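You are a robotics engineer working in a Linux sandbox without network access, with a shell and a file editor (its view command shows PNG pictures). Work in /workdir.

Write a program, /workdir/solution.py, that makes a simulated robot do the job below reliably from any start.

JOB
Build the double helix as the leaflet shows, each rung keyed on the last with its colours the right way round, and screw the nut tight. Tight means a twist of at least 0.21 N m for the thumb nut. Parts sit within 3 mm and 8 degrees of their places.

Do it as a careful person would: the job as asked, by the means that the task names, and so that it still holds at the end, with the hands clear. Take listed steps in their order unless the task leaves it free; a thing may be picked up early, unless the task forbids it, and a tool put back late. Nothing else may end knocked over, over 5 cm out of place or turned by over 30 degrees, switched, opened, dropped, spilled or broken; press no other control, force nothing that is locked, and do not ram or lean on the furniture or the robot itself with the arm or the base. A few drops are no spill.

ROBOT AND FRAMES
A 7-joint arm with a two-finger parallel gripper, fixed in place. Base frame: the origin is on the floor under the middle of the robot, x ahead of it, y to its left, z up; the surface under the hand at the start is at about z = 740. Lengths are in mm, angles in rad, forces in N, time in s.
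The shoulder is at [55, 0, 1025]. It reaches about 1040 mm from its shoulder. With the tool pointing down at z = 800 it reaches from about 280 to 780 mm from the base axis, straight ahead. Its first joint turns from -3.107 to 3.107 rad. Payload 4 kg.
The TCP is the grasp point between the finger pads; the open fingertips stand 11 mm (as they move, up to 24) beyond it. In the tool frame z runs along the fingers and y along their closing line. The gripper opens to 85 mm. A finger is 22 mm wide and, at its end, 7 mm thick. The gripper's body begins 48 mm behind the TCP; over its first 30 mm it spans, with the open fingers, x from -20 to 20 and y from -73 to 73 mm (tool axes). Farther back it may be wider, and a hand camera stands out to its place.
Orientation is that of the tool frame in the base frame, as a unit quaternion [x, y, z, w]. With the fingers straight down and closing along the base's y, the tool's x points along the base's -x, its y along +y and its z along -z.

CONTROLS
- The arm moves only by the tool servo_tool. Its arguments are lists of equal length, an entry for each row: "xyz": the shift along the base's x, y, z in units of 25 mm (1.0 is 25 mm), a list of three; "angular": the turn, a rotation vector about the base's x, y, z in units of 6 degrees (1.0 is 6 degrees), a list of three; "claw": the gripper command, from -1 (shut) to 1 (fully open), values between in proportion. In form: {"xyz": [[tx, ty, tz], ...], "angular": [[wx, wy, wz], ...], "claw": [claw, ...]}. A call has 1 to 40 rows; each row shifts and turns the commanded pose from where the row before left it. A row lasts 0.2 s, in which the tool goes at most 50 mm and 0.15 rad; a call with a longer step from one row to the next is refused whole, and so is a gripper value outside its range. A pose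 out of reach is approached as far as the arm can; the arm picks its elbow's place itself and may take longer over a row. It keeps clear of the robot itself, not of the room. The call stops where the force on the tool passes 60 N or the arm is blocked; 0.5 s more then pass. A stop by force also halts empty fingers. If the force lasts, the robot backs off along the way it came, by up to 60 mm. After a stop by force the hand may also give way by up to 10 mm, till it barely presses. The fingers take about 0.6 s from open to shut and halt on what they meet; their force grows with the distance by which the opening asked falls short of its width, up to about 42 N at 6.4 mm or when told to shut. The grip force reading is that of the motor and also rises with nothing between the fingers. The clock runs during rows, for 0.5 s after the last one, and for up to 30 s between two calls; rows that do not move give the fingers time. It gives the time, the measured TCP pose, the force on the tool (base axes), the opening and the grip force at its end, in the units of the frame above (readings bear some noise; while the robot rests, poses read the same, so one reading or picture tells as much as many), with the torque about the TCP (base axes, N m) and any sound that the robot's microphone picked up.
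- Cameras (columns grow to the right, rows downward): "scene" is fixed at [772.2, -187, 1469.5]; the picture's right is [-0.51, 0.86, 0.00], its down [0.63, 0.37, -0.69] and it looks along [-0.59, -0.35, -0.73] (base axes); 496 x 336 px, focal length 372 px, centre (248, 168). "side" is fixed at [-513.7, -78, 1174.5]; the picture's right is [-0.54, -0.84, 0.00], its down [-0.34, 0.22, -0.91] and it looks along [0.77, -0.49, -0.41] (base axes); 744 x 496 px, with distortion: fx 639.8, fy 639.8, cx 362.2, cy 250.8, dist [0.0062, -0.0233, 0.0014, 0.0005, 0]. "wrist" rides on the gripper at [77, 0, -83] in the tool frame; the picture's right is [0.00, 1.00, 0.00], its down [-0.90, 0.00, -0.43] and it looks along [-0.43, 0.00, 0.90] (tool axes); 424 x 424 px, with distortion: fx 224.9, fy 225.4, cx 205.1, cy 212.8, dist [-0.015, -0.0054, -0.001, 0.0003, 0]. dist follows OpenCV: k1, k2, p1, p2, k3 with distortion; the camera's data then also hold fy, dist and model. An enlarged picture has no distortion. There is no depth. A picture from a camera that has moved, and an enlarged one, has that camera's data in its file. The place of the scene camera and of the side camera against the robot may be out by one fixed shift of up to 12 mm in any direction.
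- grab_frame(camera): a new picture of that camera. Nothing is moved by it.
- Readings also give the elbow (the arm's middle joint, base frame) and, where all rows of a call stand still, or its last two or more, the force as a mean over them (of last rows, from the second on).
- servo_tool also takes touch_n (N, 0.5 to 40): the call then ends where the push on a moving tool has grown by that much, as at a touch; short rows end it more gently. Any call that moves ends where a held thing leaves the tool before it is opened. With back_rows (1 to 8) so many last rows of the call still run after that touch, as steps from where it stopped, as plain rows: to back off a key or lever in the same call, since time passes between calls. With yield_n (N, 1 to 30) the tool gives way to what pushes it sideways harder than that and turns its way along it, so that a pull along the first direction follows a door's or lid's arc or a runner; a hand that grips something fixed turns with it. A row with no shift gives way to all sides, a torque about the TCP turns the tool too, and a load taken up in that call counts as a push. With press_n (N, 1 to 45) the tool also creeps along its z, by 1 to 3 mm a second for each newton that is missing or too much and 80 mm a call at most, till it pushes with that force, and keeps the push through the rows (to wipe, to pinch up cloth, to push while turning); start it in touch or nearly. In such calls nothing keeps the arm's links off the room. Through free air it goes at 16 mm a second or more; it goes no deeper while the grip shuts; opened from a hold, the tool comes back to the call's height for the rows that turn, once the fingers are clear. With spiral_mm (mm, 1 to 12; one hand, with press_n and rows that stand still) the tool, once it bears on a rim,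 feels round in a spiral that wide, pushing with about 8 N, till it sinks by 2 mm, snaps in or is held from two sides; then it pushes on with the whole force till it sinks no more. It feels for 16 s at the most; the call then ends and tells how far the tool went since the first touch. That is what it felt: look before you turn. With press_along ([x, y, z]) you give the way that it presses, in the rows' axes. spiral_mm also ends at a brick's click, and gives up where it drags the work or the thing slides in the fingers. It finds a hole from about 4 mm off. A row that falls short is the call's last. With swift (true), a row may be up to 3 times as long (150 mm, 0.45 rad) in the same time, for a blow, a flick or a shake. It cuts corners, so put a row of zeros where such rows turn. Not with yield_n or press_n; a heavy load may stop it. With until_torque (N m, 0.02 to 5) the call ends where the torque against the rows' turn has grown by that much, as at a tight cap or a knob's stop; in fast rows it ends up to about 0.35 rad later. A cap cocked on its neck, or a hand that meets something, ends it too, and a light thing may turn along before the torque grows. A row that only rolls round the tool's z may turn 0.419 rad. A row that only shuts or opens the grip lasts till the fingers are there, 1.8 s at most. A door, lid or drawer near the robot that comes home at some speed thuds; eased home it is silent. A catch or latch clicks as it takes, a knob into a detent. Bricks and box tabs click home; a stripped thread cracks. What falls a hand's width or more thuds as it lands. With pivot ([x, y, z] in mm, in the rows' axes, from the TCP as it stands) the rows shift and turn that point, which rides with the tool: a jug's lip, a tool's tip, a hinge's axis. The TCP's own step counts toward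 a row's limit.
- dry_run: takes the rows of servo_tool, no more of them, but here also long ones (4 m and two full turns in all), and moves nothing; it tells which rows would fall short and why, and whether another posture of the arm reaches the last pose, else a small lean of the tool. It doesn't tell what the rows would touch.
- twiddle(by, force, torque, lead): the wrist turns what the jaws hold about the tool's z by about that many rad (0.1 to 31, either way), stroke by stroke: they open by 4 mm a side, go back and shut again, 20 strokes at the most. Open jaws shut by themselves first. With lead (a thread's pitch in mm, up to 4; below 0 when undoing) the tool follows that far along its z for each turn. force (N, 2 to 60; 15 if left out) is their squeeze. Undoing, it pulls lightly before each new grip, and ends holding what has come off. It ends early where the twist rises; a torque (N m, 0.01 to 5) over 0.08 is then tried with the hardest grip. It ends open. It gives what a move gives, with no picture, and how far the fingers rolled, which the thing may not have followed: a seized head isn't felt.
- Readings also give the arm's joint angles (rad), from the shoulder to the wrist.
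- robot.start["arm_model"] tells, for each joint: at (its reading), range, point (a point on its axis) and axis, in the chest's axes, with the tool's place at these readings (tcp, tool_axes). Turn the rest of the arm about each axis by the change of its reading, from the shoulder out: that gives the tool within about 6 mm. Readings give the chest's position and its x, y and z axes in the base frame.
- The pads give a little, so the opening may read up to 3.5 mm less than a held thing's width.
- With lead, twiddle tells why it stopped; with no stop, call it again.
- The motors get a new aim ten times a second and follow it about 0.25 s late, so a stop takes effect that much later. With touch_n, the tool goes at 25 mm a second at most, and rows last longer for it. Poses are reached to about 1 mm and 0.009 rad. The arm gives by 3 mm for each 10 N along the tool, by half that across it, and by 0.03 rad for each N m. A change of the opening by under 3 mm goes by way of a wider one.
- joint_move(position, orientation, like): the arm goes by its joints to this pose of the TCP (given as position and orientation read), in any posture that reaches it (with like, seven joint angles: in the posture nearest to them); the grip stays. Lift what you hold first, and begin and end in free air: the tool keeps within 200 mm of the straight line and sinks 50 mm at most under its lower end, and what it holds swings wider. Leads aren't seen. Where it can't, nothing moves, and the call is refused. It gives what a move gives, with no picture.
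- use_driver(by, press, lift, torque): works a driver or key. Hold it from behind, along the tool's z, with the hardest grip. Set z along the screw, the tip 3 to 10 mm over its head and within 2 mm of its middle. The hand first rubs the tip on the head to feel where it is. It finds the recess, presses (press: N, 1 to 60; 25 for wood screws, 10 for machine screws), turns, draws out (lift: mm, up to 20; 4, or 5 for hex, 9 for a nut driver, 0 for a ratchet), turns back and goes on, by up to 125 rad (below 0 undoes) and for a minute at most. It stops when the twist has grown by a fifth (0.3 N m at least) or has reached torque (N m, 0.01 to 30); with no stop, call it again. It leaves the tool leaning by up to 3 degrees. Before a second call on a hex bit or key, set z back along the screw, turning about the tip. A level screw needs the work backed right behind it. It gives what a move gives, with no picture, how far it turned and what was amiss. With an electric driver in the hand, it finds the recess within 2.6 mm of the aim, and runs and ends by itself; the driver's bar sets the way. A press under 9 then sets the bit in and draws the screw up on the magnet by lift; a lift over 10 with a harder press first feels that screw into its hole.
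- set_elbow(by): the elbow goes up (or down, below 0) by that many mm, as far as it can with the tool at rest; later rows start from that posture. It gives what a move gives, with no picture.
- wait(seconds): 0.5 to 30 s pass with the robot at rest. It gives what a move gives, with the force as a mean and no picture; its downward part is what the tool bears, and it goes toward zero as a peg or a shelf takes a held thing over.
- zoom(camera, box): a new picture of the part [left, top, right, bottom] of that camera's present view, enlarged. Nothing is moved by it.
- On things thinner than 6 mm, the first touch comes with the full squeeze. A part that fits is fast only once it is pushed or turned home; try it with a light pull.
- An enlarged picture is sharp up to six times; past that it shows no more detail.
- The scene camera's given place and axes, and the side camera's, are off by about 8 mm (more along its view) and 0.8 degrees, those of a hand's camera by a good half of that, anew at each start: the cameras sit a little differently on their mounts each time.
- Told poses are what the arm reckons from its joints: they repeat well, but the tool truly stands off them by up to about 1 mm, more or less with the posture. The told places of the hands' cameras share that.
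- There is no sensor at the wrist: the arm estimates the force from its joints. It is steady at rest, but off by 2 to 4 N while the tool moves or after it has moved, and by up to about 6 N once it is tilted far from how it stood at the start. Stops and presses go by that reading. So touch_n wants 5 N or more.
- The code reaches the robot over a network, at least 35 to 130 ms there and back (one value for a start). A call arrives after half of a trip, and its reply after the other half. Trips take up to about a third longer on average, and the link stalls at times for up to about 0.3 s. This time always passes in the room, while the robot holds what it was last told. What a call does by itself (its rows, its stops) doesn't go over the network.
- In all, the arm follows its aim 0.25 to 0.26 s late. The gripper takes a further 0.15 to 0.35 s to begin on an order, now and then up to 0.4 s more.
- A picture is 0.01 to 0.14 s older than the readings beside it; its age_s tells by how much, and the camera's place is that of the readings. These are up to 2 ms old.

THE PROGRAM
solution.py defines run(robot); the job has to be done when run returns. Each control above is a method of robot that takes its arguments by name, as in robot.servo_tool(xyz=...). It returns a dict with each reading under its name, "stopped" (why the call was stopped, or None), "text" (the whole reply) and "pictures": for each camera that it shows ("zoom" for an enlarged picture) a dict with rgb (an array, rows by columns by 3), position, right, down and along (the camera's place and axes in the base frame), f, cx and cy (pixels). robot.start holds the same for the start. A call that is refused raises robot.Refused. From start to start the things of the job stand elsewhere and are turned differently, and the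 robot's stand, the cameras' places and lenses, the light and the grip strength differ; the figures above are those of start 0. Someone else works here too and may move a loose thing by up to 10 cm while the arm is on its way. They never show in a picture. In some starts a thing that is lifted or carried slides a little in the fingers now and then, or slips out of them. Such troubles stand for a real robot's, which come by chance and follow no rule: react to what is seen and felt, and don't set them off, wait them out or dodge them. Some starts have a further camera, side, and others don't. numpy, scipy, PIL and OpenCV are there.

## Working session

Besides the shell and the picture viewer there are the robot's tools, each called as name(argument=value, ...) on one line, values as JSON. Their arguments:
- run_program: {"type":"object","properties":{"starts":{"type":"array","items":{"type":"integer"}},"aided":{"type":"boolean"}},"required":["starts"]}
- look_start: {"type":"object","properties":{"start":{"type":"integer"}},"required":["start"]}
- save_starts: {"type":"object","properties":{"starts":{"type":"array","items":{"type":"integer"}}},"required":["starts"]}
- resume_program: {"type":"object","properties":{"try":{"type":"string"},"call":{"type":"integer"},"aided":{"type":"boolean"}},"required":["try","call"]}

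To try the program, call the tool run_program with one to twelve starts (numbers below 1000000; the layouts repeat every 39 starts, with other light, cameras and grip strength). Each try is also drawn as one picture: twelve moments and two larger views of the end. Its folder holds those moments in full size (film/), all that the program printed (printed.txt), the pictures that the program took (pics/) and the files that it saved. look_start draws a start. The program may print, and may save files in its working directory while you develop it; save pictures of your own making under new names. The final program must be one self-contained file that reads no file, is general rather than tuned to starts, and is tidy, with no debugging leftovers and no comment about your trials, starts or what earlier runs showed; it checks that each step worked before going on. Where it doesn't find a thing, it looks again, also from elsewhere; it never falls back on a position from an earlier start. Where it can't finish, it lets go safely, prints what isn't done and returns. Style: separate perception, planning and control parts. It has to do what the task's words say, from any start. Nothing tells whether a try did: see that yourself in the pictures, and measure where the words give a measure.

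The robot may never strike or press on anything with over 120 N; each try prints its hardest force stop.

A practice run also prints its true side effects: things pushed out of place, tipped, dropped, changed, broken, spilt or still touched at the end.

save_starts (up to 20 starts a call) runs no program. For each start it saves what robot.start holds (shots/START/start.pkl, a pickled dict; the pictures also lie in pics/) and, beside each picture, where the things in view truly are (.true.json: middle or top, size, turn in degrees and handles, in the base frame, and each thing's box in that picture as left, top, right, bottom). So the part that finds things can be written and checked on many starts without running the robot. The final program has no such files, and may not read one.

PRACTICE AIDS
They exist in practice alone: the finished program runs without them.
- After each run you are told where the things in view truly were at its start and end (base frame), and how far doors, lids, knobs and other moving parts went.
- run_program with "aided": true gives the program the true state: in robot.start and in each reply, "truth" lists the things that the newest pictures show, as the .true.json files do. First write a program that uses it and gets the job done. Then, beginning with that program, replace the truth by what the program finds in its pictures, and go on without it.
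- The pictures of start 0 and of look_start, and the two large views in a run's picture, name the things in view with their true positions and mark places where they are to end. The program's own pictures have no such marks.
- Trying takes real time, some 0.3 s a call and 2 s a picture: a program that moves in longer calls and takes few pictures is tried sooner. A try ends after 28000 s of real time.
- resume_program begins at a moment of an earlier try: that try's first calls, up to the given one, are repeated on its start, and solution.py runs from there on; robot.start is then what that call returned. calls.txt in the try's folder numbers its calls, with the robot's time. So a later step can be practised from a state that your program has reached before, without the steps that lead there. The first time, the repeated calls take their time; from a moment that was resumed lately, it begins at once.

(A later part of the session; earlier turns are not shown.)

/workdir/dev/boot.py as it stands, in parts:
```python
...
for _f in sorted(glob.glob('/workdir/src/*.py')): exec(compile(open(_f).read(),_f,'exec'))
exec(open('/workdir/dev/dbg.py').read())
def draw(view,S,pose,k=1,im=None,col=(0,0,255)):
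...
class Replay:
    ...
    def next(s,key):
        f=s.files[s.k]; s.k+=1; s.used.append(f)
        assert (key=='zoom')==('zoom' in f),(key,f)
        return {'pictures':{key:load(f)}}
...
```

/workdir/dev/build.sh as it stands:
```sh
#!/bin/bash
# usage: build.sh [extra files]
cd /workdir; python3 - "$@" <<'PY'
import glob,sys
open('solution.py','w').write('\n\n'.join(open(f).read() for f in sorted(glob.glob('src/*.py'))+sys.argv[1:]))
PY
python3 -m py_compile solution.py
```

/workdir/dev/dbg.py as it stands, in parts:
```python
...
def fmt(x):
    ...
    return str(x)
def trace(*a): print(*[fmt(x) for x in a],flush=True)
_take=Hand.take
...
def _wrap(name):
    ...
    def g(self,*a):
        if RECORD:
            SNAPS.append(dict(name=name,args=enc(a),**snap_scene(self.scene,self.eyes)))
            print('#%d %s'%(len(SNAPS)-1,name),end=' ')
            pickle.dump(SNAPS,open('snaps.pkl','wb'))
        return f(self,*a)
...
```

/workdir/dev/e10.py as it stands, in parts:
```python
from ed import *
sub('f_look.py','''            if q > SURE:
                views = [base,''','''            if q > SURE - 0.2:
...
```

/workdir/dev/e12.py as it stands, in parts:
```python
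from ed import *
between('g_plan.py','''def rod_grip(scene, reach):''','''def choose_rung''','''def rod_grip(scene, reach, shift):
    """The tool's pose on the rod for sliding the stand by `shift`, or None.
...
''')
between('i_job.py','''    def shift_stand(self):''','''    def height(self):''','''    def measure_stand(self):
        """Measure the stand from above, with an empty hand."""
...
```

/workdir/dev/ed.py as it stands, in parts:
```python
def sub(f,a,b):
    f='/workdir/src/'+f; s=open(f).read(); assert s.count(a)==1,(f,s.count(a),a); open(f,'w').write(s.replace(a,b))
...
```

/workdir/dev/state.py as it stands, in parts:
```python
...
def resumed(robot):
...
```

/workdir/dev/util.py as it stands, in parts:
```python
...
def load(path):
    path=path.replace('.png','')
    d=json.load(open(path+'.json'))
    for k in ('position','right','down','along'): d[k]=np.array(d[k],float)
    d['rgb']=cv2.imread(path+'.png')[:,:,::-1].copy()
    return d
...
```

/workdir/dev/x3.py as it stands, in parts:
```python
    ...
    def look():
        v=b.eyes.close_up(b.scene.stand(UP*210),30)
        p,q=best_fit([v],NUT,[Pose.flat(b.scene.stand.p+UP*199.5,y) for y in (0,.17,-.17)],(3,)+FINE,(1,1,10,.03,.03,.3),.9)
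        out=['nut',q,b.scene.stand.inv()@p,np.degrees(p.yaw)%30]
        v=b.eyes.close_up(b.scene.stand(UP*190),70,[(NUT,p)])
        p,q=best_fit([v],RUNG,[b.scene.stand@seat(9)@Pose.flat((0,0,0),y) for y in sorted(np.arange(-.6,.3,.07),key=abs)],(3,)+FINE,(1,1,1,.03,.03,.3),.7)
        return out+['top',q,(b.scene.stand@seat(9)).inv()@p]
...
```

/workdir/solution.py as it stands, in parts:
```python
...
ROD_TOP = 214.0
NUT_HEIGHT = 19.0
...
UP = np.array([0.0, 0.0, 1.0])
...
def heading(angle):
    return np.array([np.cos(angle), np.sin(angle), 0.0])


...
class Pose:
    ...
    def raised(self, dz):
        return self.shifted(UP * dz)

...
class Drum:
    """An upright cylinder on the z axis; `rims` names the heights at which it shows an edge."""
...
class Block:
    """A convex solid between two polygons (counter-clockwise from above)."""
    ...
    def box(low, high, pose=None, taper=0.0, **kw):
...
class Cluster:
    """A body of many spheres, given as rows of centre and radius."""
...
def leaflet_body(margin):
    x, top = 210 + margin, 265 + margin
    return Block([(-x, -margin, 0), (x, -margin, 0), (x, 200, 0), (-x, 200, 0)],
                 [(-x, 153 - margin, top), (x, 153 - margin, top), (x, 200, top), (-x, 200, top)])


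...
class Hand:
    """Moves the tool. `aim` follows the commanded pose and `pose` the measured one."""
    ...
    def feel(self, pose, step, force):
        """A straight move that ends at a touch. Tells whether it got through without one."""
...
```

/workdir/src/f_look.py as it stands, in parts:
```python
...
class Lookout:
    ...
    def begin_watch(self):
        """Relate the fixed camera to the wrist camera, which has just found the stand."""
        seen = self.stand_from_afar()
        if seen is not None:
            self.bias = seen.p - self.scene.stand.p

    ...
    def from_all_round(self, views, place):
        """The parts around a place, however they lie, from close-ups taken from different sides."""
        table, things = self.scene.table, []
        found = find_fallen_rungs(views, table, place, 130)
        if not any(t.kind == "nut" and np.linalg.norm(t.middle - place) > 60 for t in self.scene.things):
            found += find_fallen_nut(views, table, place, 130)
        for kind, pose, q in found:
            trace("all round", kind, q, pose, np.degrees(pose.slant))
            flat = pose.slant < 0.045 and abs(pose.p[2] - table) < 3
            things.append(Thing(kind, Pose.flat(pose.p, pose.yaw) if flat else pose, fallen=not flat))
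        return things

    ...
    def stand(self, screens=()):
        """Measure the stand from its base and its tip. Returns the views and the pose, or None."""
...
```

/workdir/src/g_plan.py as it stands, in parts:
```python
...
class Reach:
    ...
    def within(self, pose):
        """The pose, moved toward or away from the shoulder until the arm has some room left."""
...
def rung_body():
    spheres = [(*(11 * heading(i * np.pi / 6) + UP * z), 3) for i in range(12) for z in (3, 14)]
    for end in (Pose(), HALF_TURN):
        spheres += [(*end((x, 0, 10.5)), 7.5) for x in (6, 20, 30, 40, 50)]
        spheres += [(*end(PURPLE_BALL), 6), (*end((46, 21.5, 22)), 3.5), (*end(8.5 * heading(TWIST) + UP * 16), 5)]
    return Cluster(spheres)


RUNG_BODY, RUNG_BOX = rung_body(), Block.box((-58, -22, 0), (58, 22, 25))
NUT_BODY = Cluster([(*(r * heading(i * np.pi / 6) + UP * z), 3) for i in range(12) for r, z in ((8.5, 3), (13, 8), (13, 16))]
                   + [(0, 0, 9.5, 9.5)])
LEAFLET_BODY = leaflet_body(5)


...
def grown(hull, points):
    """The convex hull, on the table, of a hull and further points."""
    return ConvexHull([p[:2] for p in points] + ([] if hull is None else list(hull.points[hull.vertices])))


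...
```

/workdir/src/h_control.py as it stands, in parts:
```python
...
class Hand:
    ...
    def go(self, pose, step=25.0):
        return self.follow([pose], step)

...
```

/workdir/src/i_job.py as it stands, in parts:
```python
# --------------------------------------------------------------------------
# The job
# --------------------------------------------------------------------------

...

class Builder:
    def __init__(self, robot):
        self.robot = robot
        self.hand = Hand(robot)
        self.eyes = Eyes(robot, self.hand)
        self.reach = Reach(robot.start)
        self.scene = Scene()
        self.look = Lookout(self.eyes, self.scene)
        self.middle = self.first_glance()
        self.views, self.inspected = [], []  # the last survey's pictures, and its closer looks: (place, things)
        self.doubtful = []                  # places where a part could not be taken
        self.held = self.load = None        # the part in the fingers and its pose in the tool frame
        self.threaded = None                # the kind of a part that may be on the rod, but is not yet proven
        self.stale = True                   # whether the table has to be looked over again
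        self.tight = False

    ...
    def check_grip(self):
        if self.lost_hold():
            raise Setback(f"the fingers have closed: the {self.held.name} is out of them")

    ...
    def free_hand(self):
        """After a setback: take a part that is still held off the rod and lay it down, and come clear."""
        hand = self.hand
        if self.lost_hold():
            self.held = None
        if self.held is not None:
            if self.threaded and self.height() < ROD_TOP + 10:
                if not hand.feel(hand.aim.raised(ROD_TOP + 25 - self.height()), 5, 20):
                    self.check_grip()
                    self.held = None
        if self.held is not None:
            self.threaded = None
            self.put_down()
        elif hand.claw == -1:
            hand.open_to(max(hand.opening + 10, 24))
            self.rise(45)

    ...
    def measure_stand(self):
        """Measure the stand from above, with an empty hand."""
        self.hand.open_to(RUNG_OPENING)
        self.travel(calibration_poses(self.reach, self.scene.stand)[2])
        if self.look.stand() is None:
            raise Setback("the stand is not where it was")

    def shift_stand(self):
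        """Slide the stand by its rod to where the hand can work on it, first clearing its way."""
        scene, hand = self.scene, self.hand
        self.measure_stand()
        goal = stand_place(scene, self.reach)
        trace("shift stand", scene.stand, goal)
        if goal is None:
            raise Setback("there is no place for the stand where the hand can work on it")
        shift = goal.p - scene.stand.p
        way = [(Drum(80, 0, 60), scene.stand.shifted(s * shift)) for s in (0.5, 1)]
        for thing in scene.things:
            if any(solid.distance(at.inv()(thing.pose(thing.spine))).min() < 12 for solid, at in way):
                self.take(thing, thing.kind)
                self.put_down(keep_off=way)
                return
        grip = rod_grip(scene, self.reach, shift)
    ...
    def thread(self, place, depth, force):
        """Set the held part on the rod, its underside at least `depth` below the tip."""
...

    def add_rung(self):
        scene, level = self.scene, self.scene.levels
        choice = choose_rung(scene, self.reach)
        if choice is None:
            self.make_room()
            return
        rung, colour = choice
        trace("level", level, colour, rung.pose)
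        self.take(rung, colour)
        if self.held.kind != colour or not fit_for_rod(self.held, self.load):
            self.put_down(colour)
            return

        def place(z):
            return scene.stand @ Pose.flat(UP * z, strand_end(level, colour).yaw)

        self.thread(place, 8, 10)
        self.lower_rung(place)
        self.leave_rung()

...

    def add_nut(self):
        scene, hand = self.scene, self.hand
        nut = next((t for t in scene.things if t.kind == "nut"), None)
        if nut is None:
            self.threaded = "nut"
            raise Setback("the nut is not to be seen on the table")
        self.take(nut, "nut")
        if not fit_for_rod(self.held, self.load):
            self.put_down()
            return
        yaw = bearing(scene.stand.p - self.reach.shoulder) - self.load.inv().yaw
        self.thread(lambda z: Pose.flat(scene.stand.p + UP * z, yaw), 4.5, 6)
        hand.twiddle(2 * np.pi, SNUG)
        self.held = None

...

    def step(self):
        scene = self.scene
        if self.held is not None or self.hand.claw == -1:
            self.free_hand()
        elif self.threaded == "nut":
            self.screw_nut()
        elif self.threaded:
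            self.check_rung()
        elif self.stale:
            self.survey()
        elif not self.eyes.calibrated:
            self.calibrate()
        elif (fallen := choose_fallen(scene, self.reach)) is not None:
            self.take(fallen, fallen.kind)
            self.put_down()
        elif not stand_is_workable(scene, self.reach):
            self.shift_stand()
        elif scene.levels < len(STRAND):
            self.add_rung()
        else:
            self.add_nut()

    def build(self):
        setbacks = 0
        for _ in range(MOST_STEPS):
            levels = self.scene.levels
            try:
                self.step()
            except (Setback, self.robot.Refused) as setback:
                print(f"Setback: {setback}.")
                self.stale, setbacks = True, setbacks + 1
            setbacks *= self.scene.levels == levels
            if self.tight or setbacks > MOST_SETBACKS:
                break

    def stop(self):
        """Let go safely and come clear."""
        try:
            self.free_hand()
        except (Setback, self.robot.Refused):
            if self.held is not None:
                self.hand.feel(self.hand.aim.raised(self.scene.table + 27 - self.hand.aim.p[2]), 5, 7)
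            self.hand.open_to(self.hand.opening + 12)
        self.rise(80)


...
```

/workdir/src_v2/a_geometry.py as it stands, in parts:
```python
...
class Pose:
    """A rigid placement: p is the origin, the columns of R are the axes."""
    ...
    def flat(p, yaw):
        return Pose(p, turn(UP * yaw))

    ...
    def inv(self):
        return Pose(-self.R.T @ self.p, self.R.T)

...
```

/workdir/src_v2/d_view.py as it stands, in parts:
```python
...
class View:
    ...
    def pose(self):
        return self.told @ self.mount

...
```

View /workdir/dev/o.png

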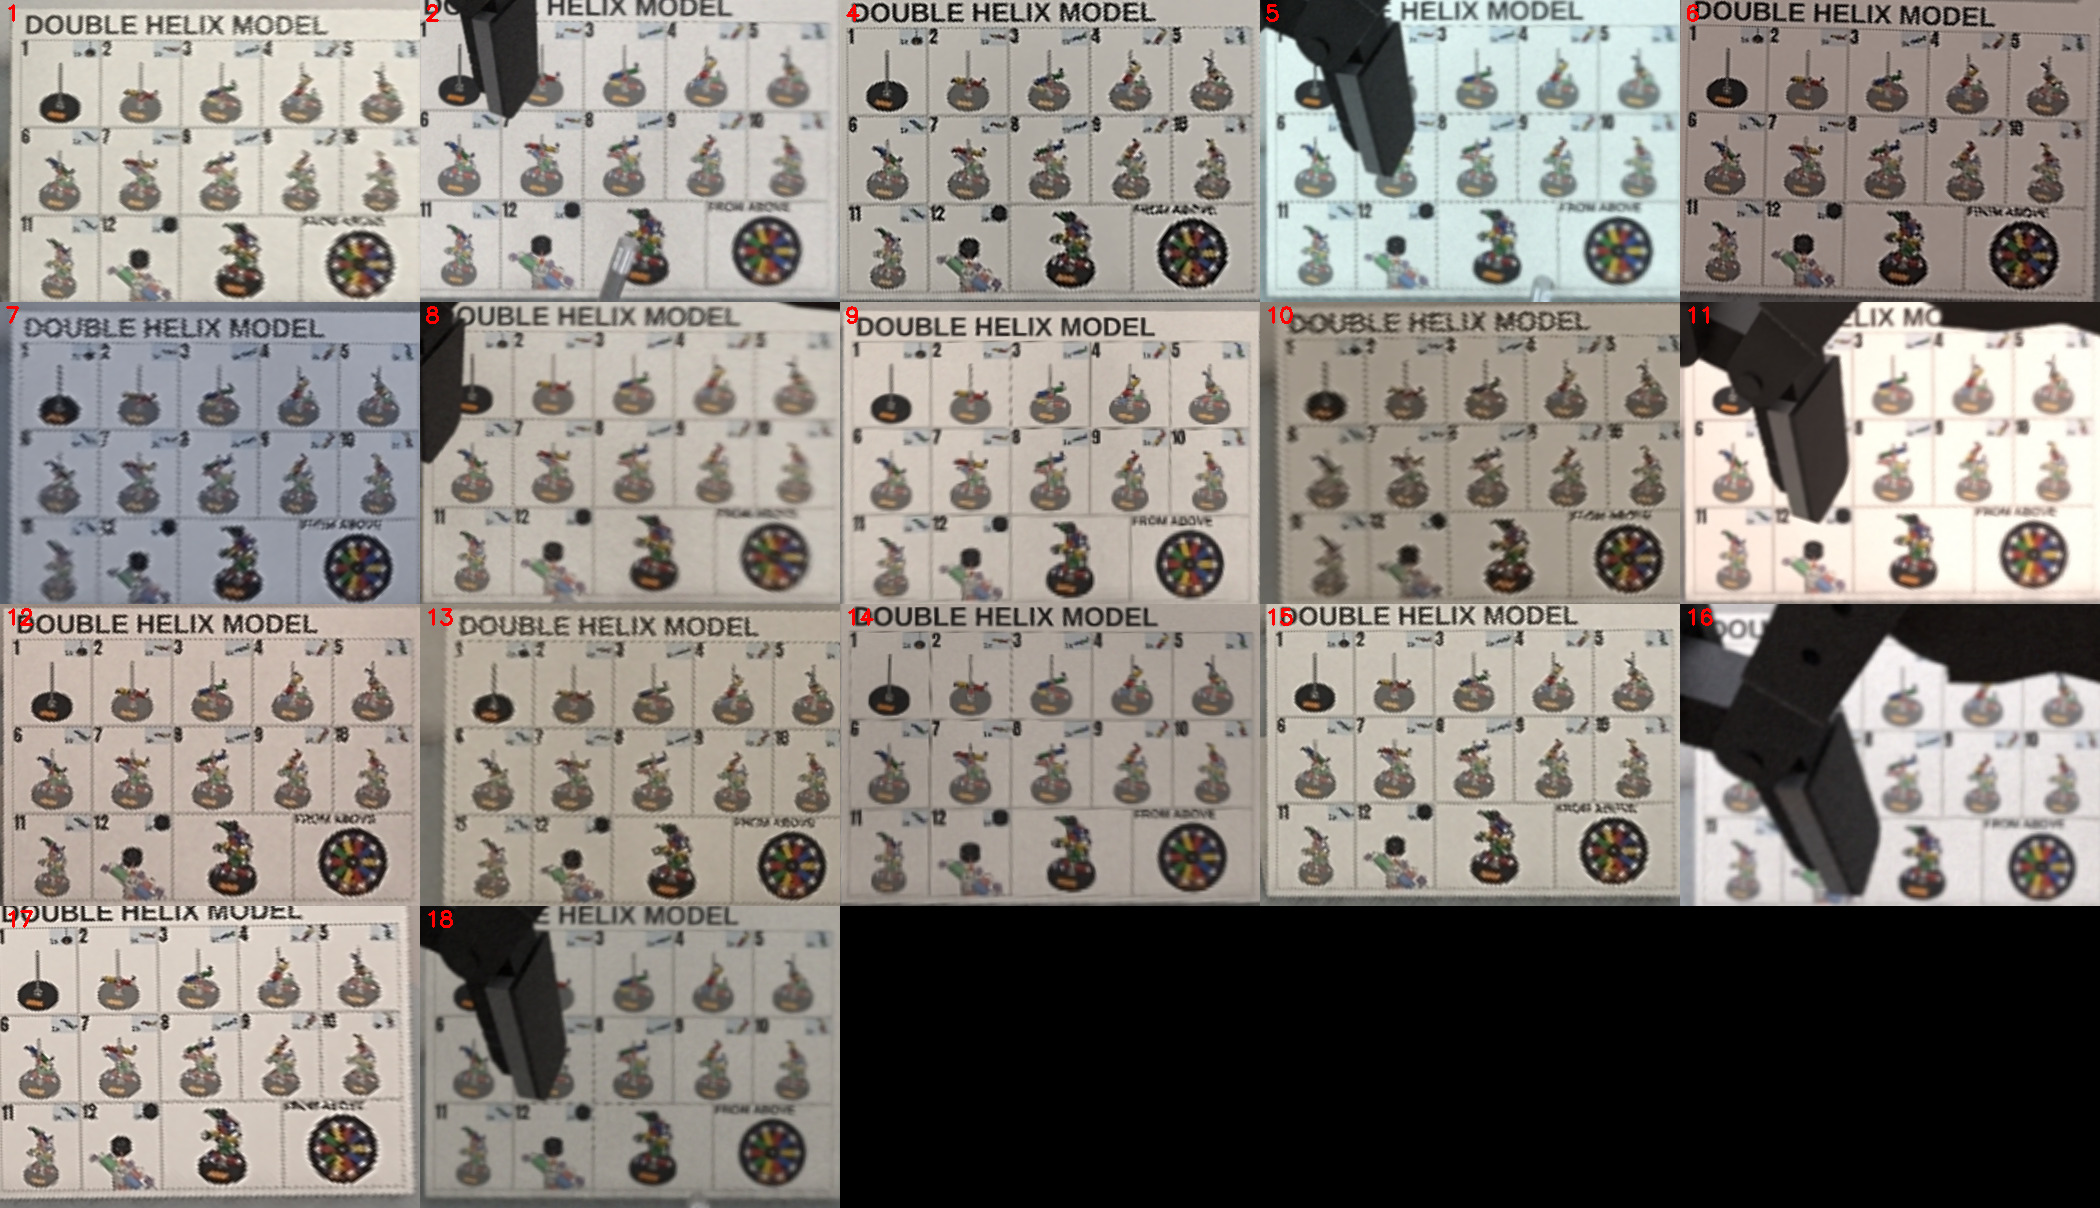

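```bash
cd /workdir && sed -n 14,34p runs/038_start53/printed.txt | cut -c1-150; sed -n 50,85p runs/038_start53/calls.txt | cut -c1-120; cat dev/x9.py
```

```text
#8 stand stand 0.93 0.91 <414.7 -377.5 741.6|0.2 0.1 -58.9>
travel True t72 <401.1 -410.7 1030.5|-0.1 5.6 -115.8> e[0. 0. 0.] F[-0.3, -1.0, -0.1] o85.1 j[-1.   0.6 -0.1  1.1 -0.   1.5 -1.1]   [631.38 1.50 0.99 
#9 stand stand 0.86 0.90 <413.9 -385.2 741.3|0.1 0.1 -58.9>
travel True t77 <380.1 -378.8 1029.4|0.2 20.0 175.4> e[0. 0. 0.] F[-0.9, -0.5, -0.1] o85.1 j[-1.   0.3  0.1  1.6 -0.4  1.1 -2. ]   [520.22 1.06 0.82 -
#10 stand stand 0.90 0.95 <407.2 -386.3 740.9|0.1 0.1 -58.8>
mount <4.5 0.7 2.1|0.1 0.3 -0.5> <409.3 -381.6 739.8|0.0 0.0 -58.3> [0.20 0.19 0.15 0.19 0.19]
leaflet 1.00 <460.7 -546.1 743.4|0.2 -0.2 -135.5>
stock 4 <409.3 -381.6 739.8|0.0 0.0 -58.3> [[red <331.2 -493.4 739.8|0.0 0.0 -41.8>] [red <363.9 -165.1 739.8|0.0 0.0 -43.9>] [red <566.2 -327.6 739.8
#11 begin_watch #12 stand_from_afar afar 0.95 [ 6.85 -0.33]
level 0 yellow <331.2 -493.4 739.8|0.0 0.0 -41.8>
#13 stand_has_moved #14 stand_from_afar afar 0.95 [-0.03 -0.08]
#15 stand_has_moved #16 stand_from_afar afar 0.94 [-0.   -0.14]
travel True t88 <306.2 -471.2 823.9|-0.2 20.2 137.9> e[0. 0. 0.] F[-1.7, -1.8, -2.1] o30.4 j[-1.1  0.6  0.1  1.9 -0.6  0.4 -2.2]   [443.57 0.36 0.32 -
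#17 neighbours #18 measure measure red 0.96 <-0.4 0.0 0.3|-0.0 0.0 0.1> 1.00
shut t93 <306.3 -471.8 768.9|-0.0 19.6 137.7> e[-0.  0. -0.] F[-0.7, -1.0, -0.8] o14.1 j[-1.2  0.7  0.   1.9 -0.7  0.2 -2.1]  
#19 held held 0.92 <-21.3 -0.1 38.2|-0.0 19.5 0.3>
#20 stand_has_moved #21 stand_from_afar afar 0.95 [-0.02 -0.17]
#22 stand_has_moved #23 stand_from_afar afar 0.95 [-0.01 -0.13]
travel True t115 <392.1 -353.6 1028.4|0.4 19.3 122.2> e[0. 0. 0.] F[-1.5, -0.4, -1.2] o14.1 j[-1.5  0.4 -1.   1.7  0.6  1.   2.5]   [484.36 0.87 0.76 
#24 held held 0.88 <-21.4 0.1 38.5|-0.2 19.5 -0.1>
#25 stand stand 0.92 0.98 <409.0 -381.5 739.8|-0.1 0.1 -58.2>
50 88.0 s grab_frame
51 88.2 s zoom
52 89.3 s servo_tool
53 90.1 s servo_tool
54 91.7 s servo_tool
55 93.3 s servo_tool
56 94.7 s servo_tool
57 94.8 s zoom
58 95.8 s grab_frame
59 97.8 s servo_tool
60 98.0 s grab_frame
61 106.8 s servo_tool
62 113.4 s servo_tool
63 114.6 s wait
64 114.7 s zoom
65 114.9 s zoom
66 115.0 s zoom
67 116.3 s servo_tool
68 117.1 s servo_tool
69 117.2 s zoom
70 118.1 s servo_tool
71 118.9 s servo_tool
72 120.7 s servo_tool
73 120.8 s zoom
74 128.3 s servo_tool
75 128.4 s zoom
76 129.2 s servo_tool
77 130.9 s servo_tool
78 131.0 s zoom
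79 132.4 s servo_tool
80 133.8 s servo_tool
81 134.0 s zoom
82 135.1 s servo_tool
83 136.6 s servo_tool
84 136.7 s grab_frame
85 143.6 s servo_tool
def run(robot):
    global MOST_STEPS
    b=resumed(robot); hand,scene=b.hand,b.scene
    trace('now',b.look.stand_from_afar(),scene.stand,hand)
    b.stale=False
    MOST_STEPS=4
    b.build()
    trace(scene.stand,scene.levels)
    scene.stand=scene.stand.shifted((30,25,0))
    MOST_STEPS=5
    b.build()
    trace(scene.stand,scene.levels)
```

```bash
cd /workdir && cat > dev/x10.py <<'E'
def run(robot):
    global MOST_STEPS
    b=resumed(robot); hand,scene=b.hand,b.scene
    b.stale=False; b.look.begin_watch()
    twists=[0.06,-0.06,0.04,-0.04,0.12]
    plain=Builder.lower_rung
    def lower(self,place):
        plain(self,place)
        if twists:
            a=twists.pop(0); p=hand.pose@self.load
            hand.go(Pose.flat(p.p,p.yaw+a)@self.load.inv(),3)
            trace('twisted',a,hand)
    Builder.lower_rung=lower
    MOST_STEPS=12
    b.build()
    trace(scene.stand,scene.levels)
E
python dev/mkresume.py 038_start53 18 && dev/build.sh dev/dbg.py dev/state.py dev/x10.py
```

```text
(no output)
```

resume_program(try="038_start53", call=51)

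```text
start 53: the program ran to its end; ended at 430 s after 287 calls; force stops 0; side effects: none; picture: runs/039_start53/film.png
truly, at the start (base frame, mm): helix stand middle [409.0, -382.0, 847.0], turned -58.0 degrees; red and yellow rung middle [365.0, -166.0, 753.0], turned -45.0 degrees; green and blue rung middle [102.0, -544.0, 752.0], turned 82.0 degrees; red and yellow rung middle [330.0, -495.0, 753.0], turned -43.0 degrees; green and blue rung middle [519.0, -51.0, 753.0], turned 148.0 degrees; green and blue rung middle [222.0, -292.0, 753.0], turned -66.0 degrees; red and yellow rung middle [566.0, -328.0, 753.0], turned 134.0 degrees; green and blue rung middle [138.0, -414.0, 753.0], turned 132.0 degrees; red and yellow rung middle [220.0, -520.0, 753.0], turned -45.0 degrees; red and yellow rung middle [582.0, -228.0, 753.0], turned -45.0 degrees; green and blue rung middle [431.0, -85.0, 753.0], turned -30.0 degrees; thumb nut middle [618.0, -96.0, 749.0], turned 92.0 degrees
truly, at the end (base frame, mm): helix stand middle [409.0, -382.0, 847.0], turned -58.0 degrees; red and yellow rung middle [409.0, -383.0, 812.0], turned -164.0 degrees; green and blue rung middle [102.0, -544.0, 752.0], turned 82.0 degrees; red and yellow rung middle [410.0, -382.0, 778.0], turned -59.0 degrees; green and blue rung middle [410.0, -382.0, 795.0], turned -22.0 degrees; green and blue rung middle [409.0, -382.0, 829.0], turned -128.0 degrees; red and yellow rung middle [566.0, -328.0, 753.0], turned 134.0 degrees; green and blue rung middle [138.0, -414.0, 753.0], turned 132.0 degrees; red and yellow rung middle [409.0, -383.0, 863.0], turned 121.0 degrees; red and yellow rung middle [582.0, -228.0, 753.0], turned -45.0 degrees; green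 and blue rung middle [409.0, -383.0, 846.0], turned -94.0 degrees; thumb nut middle [618.0, -96.0, 749.0], turned 92.0 degrees; helix leaflet middle [528.0, -615.0, 873.0], turned -135.0 degrees
|0.4 20.3 -87.5> e[ 0.2 -0.  -0.2] F[-1.1, -1.5, -1.0] o14.1 j[-1.   1.  -0.1  1.  -0.1  1.5 -0.6]  
#91 on_rod on rod 0.86 <-0.2 0.6 -0.5|0.2 0.4 6.8>
#92 stand_has_moved #93 stand_from_afar afar 0 None
travel True t374 <408.2 -348.5 907.3|-0.2 20.0 92.3> e[0. 0. 0.] F[-0.6, -1.0, -0.3] o23.9 j[-1.1  0.5 -0.7  1.8  0.9  0.9  1.6]   [456.32 0.69 0.58 1.93]
shut t379 <408.2 -349.6 863.0|-0.3 19.4 92.8> e[-0.2 -0.6  0.3] F[-1.9, -1.0, 0.0] o14.1 j[-1.1  0.6 -0.6  1.9  1.   0.8  1.5]  
#94 held held 0.79 <-20.9 -0.5 37.8|0.4 19.5 0.4>
#95 on_rod on rod 0.88 <-0.8 -0.0 -0.5|0.2 0.3 0.4>
level 5 red <220.8 -519.9 739.9|0.0 0.0 -44.4>
#96 stand_has_moved #97 stand_from_afar afar 0.49 [ 2.94 13.01]
#98 stand_has_moved #99 stand_from_afar afar 0.50 [ 2.89 12.95]
travel True t396 <244.0 -543.7 824.3|-0.1 20.1 -44.0> e[0. 0. 0.] F[-0.8, 0.6, 0.0] o30.0 j[-1.2  1.1 -0.1  0.8  0.3  1.6  0.3]   [675.63 1.56 0.99 0.37]
#100 neighbours #101 measure measure red 0.96 <0.3 0.0 0.2|0.1 0.0 0.0> 0.98
shut t401 <244.3 -542.8 768.5|-0.1 20.0 -44.7> e[-0.1  0.1 -0.4] F[-1.7, -1.1, 0.6] o14.1 j[-1.2  1.2 -0.1  0.8  0.2  1.5  0.3]  
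#102 held held 0.87 <-21.6 -0.1 38.1|-0.7 20.0 0.1>
#103 stand_has_moved #104 stand_from_afar afar 0.45 [ 2.87 12.77]
#105 stand_has_moved #106 stand_from_afar afar 0.47 [ 2.73 12.65]
travel True t413 <392.9 -353.4 1028.3|0.7 20.0 121.8> e[0. 0. 0.] F[-1.7, -1.7, -1.2] o14.1 j[-1.4  0.3 -0.9  1.7  0.5  0.9  2.5]   [482.66 0.86 0.75 2.81]
#107 held held 0.91 <-21.3 0.1 38.1|-0.7 20.1 -0.1>
#108 stand stand 0.92 0.93 <409.0 -381.5 739.9|-0.0 0.1 -58.2>
top rung 0.83 <-0.4 -0.1 0.1|-0.0 -0.0 0.2>
#109 held held 0.94 <-21.4 0.5 38.1|-0.9 20.0 -0.2>
over tip t418 <391.7 -353.1 984.7|0.7 20.0 121.8> e[ 0.   0.2 -0.3] F[-1.0, -0.7, -0.9] o14.1 j[-1.4  0.4 -0.8  1.8  0.6  0.8  2.4]   <0.3 -0.2 -0.7|-0.1 0.0 -0.1>
#110 held held 0.90 <-21.5 0.0 38.0|-0.6 20.1 -0.2>
threaded t419 <392.0 -353.8 970.4|0.7 20.0 121.8> e[ 0.3 -0.3 -0. ] F[-1.3, -1.2, 0.4] o14.1 j[-1.3  0.4 -0.8  1.8  0.6  0.8  2.4]   202.09
slide t423 <391.9 -353.6 887.4|0.7 20.0 121.8> e[-0.1 -0.4  0.1] F[-1.5, -0.7, -1.2] o14.1 j[-1.2  0.5 -0.6  2.   0.8  0.6  2.2]   119.09
#111 held held 0.72 <-21.5 0.4 38.1|-0.5 20.1 -0.2>
#112 held held 0.79 <-21.6 -0.1 38.1|-0.6 20.0 -0.2>
seat t426 <392.0 -353.7 879.2|0.6 20.2 121.7> e[ 0.4 -0.3  1.8] F[-0.1, -0.3, 2.5] o14.1 j[-1.2  0.5 -0.6  2.   0.8  0.5  2.1]   0.01
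#113 on_rod on rod 0.81 <-0.5 0.2 -0.0|0.1 0.1 -0.2>
<409.2 -381.7 739.9|0.0 0.0 -58.2> 6
```

```bash
cd /workdir && grep -n "twisted\|on_rod\|^shut\|^level\|top rung\|Setback\|stand stand" runs/039_start53/printed.txt | cut -c1-150
```

```text
2:level 0 yellow <331.0 -494.4 739.9|0.0 0.0 -42.6>
6:shut t100 <306.2 -471.4 768.3|0.2 20.5 137.8> e[-0.1  0.4 -0.3] F[-1.4, -1.6, -0.1] o14.1 j[-1.2  0.7 -0.   1.9 -0.7  0.2 -2.1]  
12:#12 stand stand 0.92 0.99 <409.1 -381.6 740.0|-0.0 0.0 -58.2>
21:twisted 0.06 t139 <390.5 -354.9 794.5|0.1 20.5 125.1> e[-0.1 -0.1  0.2] F[-1.5, 0.7, -0.2] o14.1 j[-1.1  0.7 -0.4  2.1  1.3  0.3  1.7]  
22:#17 on_rod on rod 0.88 <-0.2 -0.1 0.4|-0.1 -0.2 1.3>
23:level 1 blue <519.0 -50.0 739.8|0.0 0.0 149.2>
28:shut t159 <546.9 -67.4 768.4|0.1 20.0 -31.9> e[-0.8  0.1 -0.5] F[0.4, 1.5, 0.6] o14.1 j[-0.3  1.  -0.2  1.3  0.   1.2 -0.4]  
32:#26 stand stand 0.92 0.94 <409.4 -381.5 739.7|0.0 0.0 -58.2>
33:top rung 0.87 <0.4 0.0 0.4|0.1 -0.0 1.2>
42:twisted -0.06 t186 <380.1 -368.5 811.5|-0.8 20.3 153.8> e[ 0.1 -0.4  0.1] F[-3.8, -0.3, 1.7] o14.1 j[-0.9  0.6  0.1  2.  -0.9  0.3 -1.8]  
43:#31 on_rod on rod 0.81 <-0.1 0.3 0.4|0.1 0.0 -2.7>
46:shut t198 <378.9 -367.8 811.3|0.2 19.9 155.1> e[-0.6  0.2 -0.5] F[-1.0, 0.6, -1.4] o14.1 j[-0.8  0.6  0.2  2.  -0.9  0.3 -1.8]  
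48:#35 on_rod on rod 0.82 <-0.5 0.2 0.5|-0.1 0.1 0.1>
49:level 2 red <363.9 -165.1 739.8|0.0 0.0 -43.9>
54:shut t219 <388.9 -188.4 769.1|-0.1 20.0 -44.5> e[0.6 0.3 0.1] F[-2.0, -1.0, 0.7] o14.1 j[-0.7  0.8 -0.2  1.7  0.1  1.  -0.3]  
59:#46 stand stand 0.85 0.82 <409.4 -381.6 739.7|0.0 0.0 -58.2>
60:top rung 0.85 <0.4 -0.2 0.3|0.0 0.1 0.1>
69:twisted 0.04 t243 <377.2 -391.7 828.8|-0.4 20.1 -164.2> e[-0.5 -0.1 -0.2] F[-1.0, 0.5, 3.3] o14.1 j[-1.1  0.7  0.1  1.7 -0.6  0.8 -1.3]  
70:#51 on_rod on rod 0.81 <0.3 0.2 0.6|0.3 0.1 2.2>
73:shut t255 <377.0 -391.1 829.0|0.4 20.0 -163.9> e[-0.4 -0.1 -0. ] F[-2.4, -0.4, -1.0] o14.1 j[-1.1  0.7  0.1  1.7 -0.6  0.7 -1.3]  
75:#55 on_rod on rod 0.81 <0.9 0.2 0.6|0.7 0.0 0.1>
76:level 3 green <221.9 -291.2 739.8|0.0 0.0 -64.8>
81:shut t274 <236.4 -322.2 769.2|0.1 20.3 -65.6> e[ 0.7 -0.   0.2] F[-0.2, -0.2, 1.4] o14.1 j[-1.2  0.8 -0.2  1.8  0.1  0.9 -0.2]  
87:#68 stand stand 0.90 0.94 <409.5 -381.5 740.0|0.0 -0.0 -58.3>
88:top rung 0.89 <-0.5 -0.2 0.1|-0.2 -0.0 0.2>
97:twisted -0.04 t298 <387.1 -405.8 846.3|-0.0 20.1 -133.0> e[-0.1  0.2  0.2] F[-0.4, -3.5, 0.8] o14.1 j[-1.1  0.8  0.   1.4 -0.4  1.1 -1. ]  
98:#73 on_rod on rod 0.80 <-0.9 0.1 0.2|0.2 0.4 -2.5>
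101:shut t310 <387.1 -405.3 845.8|0.3 20.4 -132.4> e[-0.3 -0.1  0.1] F[-0.6, -0.6, 1.3] o14.1 j[-1.1  0.8 -0.   1.4 -0.4  1.1 -1. ]  
103:#77 on_rod on rod 0.80 <-0.6 -0.1 -0.1|0.2 0.3 0.3>
104:level 4 green <431.0 -83.8 740.3|0.0 0.0 -29.6>
108:shut t332 <459.8 -100.5 769.2|-0.0 19.8 -29.8> e[-0.2  0.3  0.4] F[0.4, -1.2, 0.1] o14.1 j[-0.5  0.9 -0.3  1.6  0.2  1.  -0.4]  
113:#86 stand stand 0.90 0.81 <409.5 -381.7 740.2|0.0 0.0 -58.3>
114:top rung 0.83 <0.7 -0.0 -0.0|-0.2 -0.1 0.4>
123:twisted 0.12 t356 <411.1 -416.3 862.8|0.4 20.3 -87.5> e[ 0.2 -0.  -0.2] F[-1.1, -1.5, -1.0] o14.1 j[-1.   1.  -0.1  1.  -0.1  1.5 -0.6]  
124:#91 on_rod on rod 0.86 <-0.2 0.6 -0.5|0.2 0.4 6.8>
127:shut t379 <408.2 -349.6 863.0|-0.3 19.4 92.8> e[-0.2 -0.6  0.3] F[-1.9, -1.0, 0.0] o14.1 j[-1.1  0.6 -0.6  1.9  1.   0.8  1.5]  
129:#95 on_rod on rod 0.88 <-0.8 -0.0 -0.5|0.2 0.3 0.4>
130:level 5 red <220.8 -519.9 739.9|0.0 0.0 -44.4>
135:shut t401 <244.3 -542.8 768.5|-0.1 20.0 -44.7> e[-0.1  0.1 -0.4] F[-1.7, -1.1, 0.6] o14.1 j[-1.2  1.2 -0.1  0.8  0.2  1.5  0.3]  
141:#108 stand stand 0.92 0.93 <409.0 -381.5 739.9|-0.0 0.1 -58.2>
142:top rung 0.83 <-0.4 -0.1 0.1|-0.0 -0.0 0.2>
151:#113 on_rod on rod 0.81 <-0.5 0.2 -0.0|0.1 0.1 -0.2>
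```

```bash
cd /workdir && cp -r src src_v3 && cat > dev/final.sh <<'E'
#!/bin/bash
# the clean build: src without its trace lines
cd /workdir; python3 - <<'PY'
import glob,re
text='\n\n'.join(open(f).read() for f in sorted(glob.glob('src/*.py')))
text=''.join(l for l in text.splitlines(True) if not re.match(r'\s*trace\(',l))
assert 'trace' not in text
open('solution.py','w').write(text)
PY
python3 -m py_compile solution.py
E
chmod +x dev/final.sh; dev/final.sh; awk 'length>120{print FILENAME": "FNR": "length}' solution.py; python3 -m pyflakes solution.py 2>&1 | head; python3 -m pycodestyle --version 2>&1 | head -1
python3 - <<'E'
import ast,collections,re
src=open('/workdir/solution.py').read(); t=ast.parse(src)
words=collections.Counter(re.findall(r'[A-Za-z_]\w*',src))
for n in ast.walk(t):
    if isinstance(n,(ast.FunctionDef,ast.ClassDef)) and words[n.name]<2: print('unused def',n.name)
    if isinstance(n,ast.FunctionDef):
        st=[x.id for x in ast.walk(n) if isinstance(x,ast.Name) and isinstance(x.ctx,ast.Store)]+[a.arg for a in n.args.args]
        ld={x.id for x in ast.walk(n) if isinstance(x,ast.Name) and isinstance(x.ctx,ast.Load)}
        u={s for s in st if s not in ld and s not in('_','self')}
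        if u: print(n.name,u)
for n in t.body:
    if isinstance(n,ast.Assign):
        for x in ast.walk(n):
            if isinstance(x,ast.Name) and isinstance(x.ctx,ast.Store) and words[x.id]<2: print('unused const',x.id)
attrs=collections.Counter((x.attr,type(x.ctx).__name__) for x in ast.walk(t) if isinstance(x,ast.Attribute))
print([a for a,c in attrs if c=='Store' and (a,'Load') not in attrs])
E
grep -n "^.\{121,\}" solution.py
```

```text
solution.py: 1199: 125
solution.py: 1268: 123
solution.py: 1278: 125
solution.py: 1325: 121
solution.py: 1425: 122
python3.13: No module named pyflakes
python3.13: No module named pycodestyle
unused def __matmul__
unused def __call__
outline {'eye'}
hides {'margin', 'rays'}
from_all_round {'q'}
[]
1199:NUT_BODY = Cluster([(*(r * heading(i * np.pi / 6) + UP * z), 3) for i in range(12) for r, z in ((8.5, 3), (13, 8), (13, 16))]
1268:        self.spread = grown(self.spread, [t.pose.p for t in self.things] + [self.stand(70 * heading(a)) for a in range(6)])
1278:            solids += [(drum, self.stand) for drum in (Drum(70, 0, 16.3), Drum(15, 0, 35), Drum(5, 0, ROD_TOP + NUT_HEIGHT))]
1325:        return [reach.within(pose.raised(dz)) for dz in np.linspace(0, rise, int(rise / 20) + 2)[1:]] if rise > 0 else []
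1425:    downs = np.vstack([-load.R[:, 2], np.c_[np.sin(leans) * np.cos(sides), np.sin(leans) * np.sin(sides), np.cos(leans)]])
```

```bash
cd /workdir/dev && cat ed.py && cat > e13.py <<'E'
from ed import *
sub('g_plan.py','''RUNG_BODY, RUNG_BOX = rung_body(), Block.box((-58, -22, 0), (58, 22, 25))
NUT_BODY = Cluster([(*(r * heading(i * np.pi / 6) + UP * z), 3) for i in range(12) for r, z in ((8.5, 3), (13, 8), (13, 16))]
                   + [(0, 0, 9.5, 9.5)])
LEAFLET_BODY = leaflet_body(5)
''','''def nut_body():
    rings = ((8.5, 3), (13, 8), (13, 16))
    spheres = [(*(r * heading(i * np.pi / 6) + UP * z), 3) for i in range(12) for r, z in rings]
    return Cluster(spheres + [(0, 0, 9.5, 9.5)])


RUNG_BODY, NUT_BODY, LEAFLET_BODY = rung_body(), nut_body(), leaflet_body(5)
RUNG_BOX = Block.box((-58, -22, 0), (58, 22, 25))
STAND_BODY = (Drum(70, 0, 16.3), Drum(15, 0, 35), Drum(5, 0, ROD_TOP + NUT_HEIGHT))
''')
sub('g_plan.py','''[(drum, self.stand) for drum in (Drum(70, 0, 16.3), Drum(15, 0, 35), Drum(5, 0, ROD_TOP + NUT_HEIGHT))]''','''[(drum, self.stand) for drum in STAND_BODY]''')
sub('g_plan.py','''        self.spread = grown(self.spread, [t.pose.p for t in self.things] + [self.stand(70 * heading(a)) for a in range(6)])
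''','''        rim = [self.stand(70 * heading(angle)) for angle in range(6)]
        self.spread = grown(self.spread, [t.pose.p for t in self.things] + rim)
''')
sub('g_plan.py','''        return [reach.within(pose.raised(dz)) for dz in np.linspace(0, rise, int(rise / 20) + 2)[1:]] if rise > 0 else []
''','''        heights = np.linspace(0, rise, int(rise / 20) + 2)[1:] if rise > 0 else []
        return [reach.within(pose.raised(dz)) for dz in heights]
''')
sub('g_plan.py','''    downs = np.vstack([-load.R[:, 2], np.c_[np.sin(leans) * np.cos(sides), np.sin(leans) * np.sin(sides), np.cos(leans)]])
''','''    cone = np.c_[np.sin(leans) * np.cos(sides), np.sin(leans) * np.sin(sides), np.cos(leans)]
    downs = np.vstack([-load.R[:, 2], cone])
''')
sub('f_look.py','''        for kind, pose, q in found:
            trace("all round", kind, q, pose, np.degrees(pose.slant))''','''        for kind, pose, _ in found:
            trace("all round", kind, _, pose, np.degrees(pose.slant))''')
sub('i_job.py','''        if self.held is not None:
            if self.threaded and self.height() < ROD_TOP + 10:
                if not hand.feel(hand.aim.raised(ROD_TOP + 25 - self.height()), 5, 20):
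                    self.check_grip()
                    self.held = None
''','''        on_rod = self.held is not None and self.threaded and self.height() < ROD_TOP + 10
        if on_rod and not hand.feel(hand.aim.raised(ROD_TOP + 25 - self.height()), 5, 20):
            self.check_grip()
            self.held = None
''')
sub('i_job.py','''        self.robot = robot
        self.hand = Hand(robot)''','''        self.mishaps = (Setback, robot.Refused, ValueError, cv2.error)
        self.hand = Hand(robot)''')
sub('i_job.py','except (Setback, self.robot.Refused) as setback:','except self.mishaps as setback:')
sub('i_job.py','except (Setback, self.robot.Refused):','except self.mishaps:')
sub('i_job.py','''            setbacks *= self.scene.levels == levels
''','''            if self.scene.levels > levels:
                setbacks = 0
''')
sub('i_job.py','''class Builder:
''','''class Builder:
    """Does the job step by step. Each step is checked; after a setback it frees the hand and looks anew."""

''')
sub('i_job.py','''    def step(self):
        scene''','''    def step(self):
        """Do what is due next."""
        scene''')
sub('i_job.py','''    def add_rung(self):
''','''    def add_rung(self):
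        """Put the next rung on, or first lay it down so that it can be held by the right arm."""
''')
sub('i_job.py','''    def add_nut(self):
''','''    def add_nut(self):
        """Set the nut on the rod's tip and start it on the thread."""
''')
sub('i_job.py','''        self.measure_stand()

    def height(self):''','''        self.measure_stand()

    # ---- onto the rod

    def height(self):''')
sub('i_job.py','''# The job
''','''# Control: the steps of the job
''')
E
python e13.py; cd ..; grep -n "self.robot" src/i_job.py; dev/final.sh; awk 'length>120{print FNR": "length}' solution.py
python3 - <<'E'
import re
s=open('/workdir/dev/dbg.py').read()
s=s.replace("def trace(*a): print(*[fmt(x) for x in a],flush=True)","""import builtins
_LOG=open('trace.txt','a') if __name__=='<run_path>' else None
def _say(*a,**k): builtins.print(*a,**k,file=_LOG,flush=True)
def print(*a,**k):
    builtins.print(*a,**k)
    if _LOG: _say(*a,**k)
def trace(*a): _say(*[fmt(x) for x in a])""").replace("print('#%d %s'%","_say('#%d %s'%")
open('/workdir/dev/dbg.py','w').write(s)
E
sed -i 's#printed.txt#trace.txt#' dev/sum.sh; dev/build.sh dev/dbg.py
```

```text
def sub(f,a,b):
    f='/workdir/src/'+f; s=open(f).read(); assert s.count(a)==1,(f,s.count(a),a); open(f,'w').write(s.replace(a,b))
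def between(f,a,b,new):
    f='/workdir/src/'+f; s=open(f).read(); assert s.count(a)==1,(f,s.count(a),a); i=s.index(a); j=s.index(b,i+len(a)) if b else len(s); open(f,'w').write(s[:i]+new+s[j:])
```

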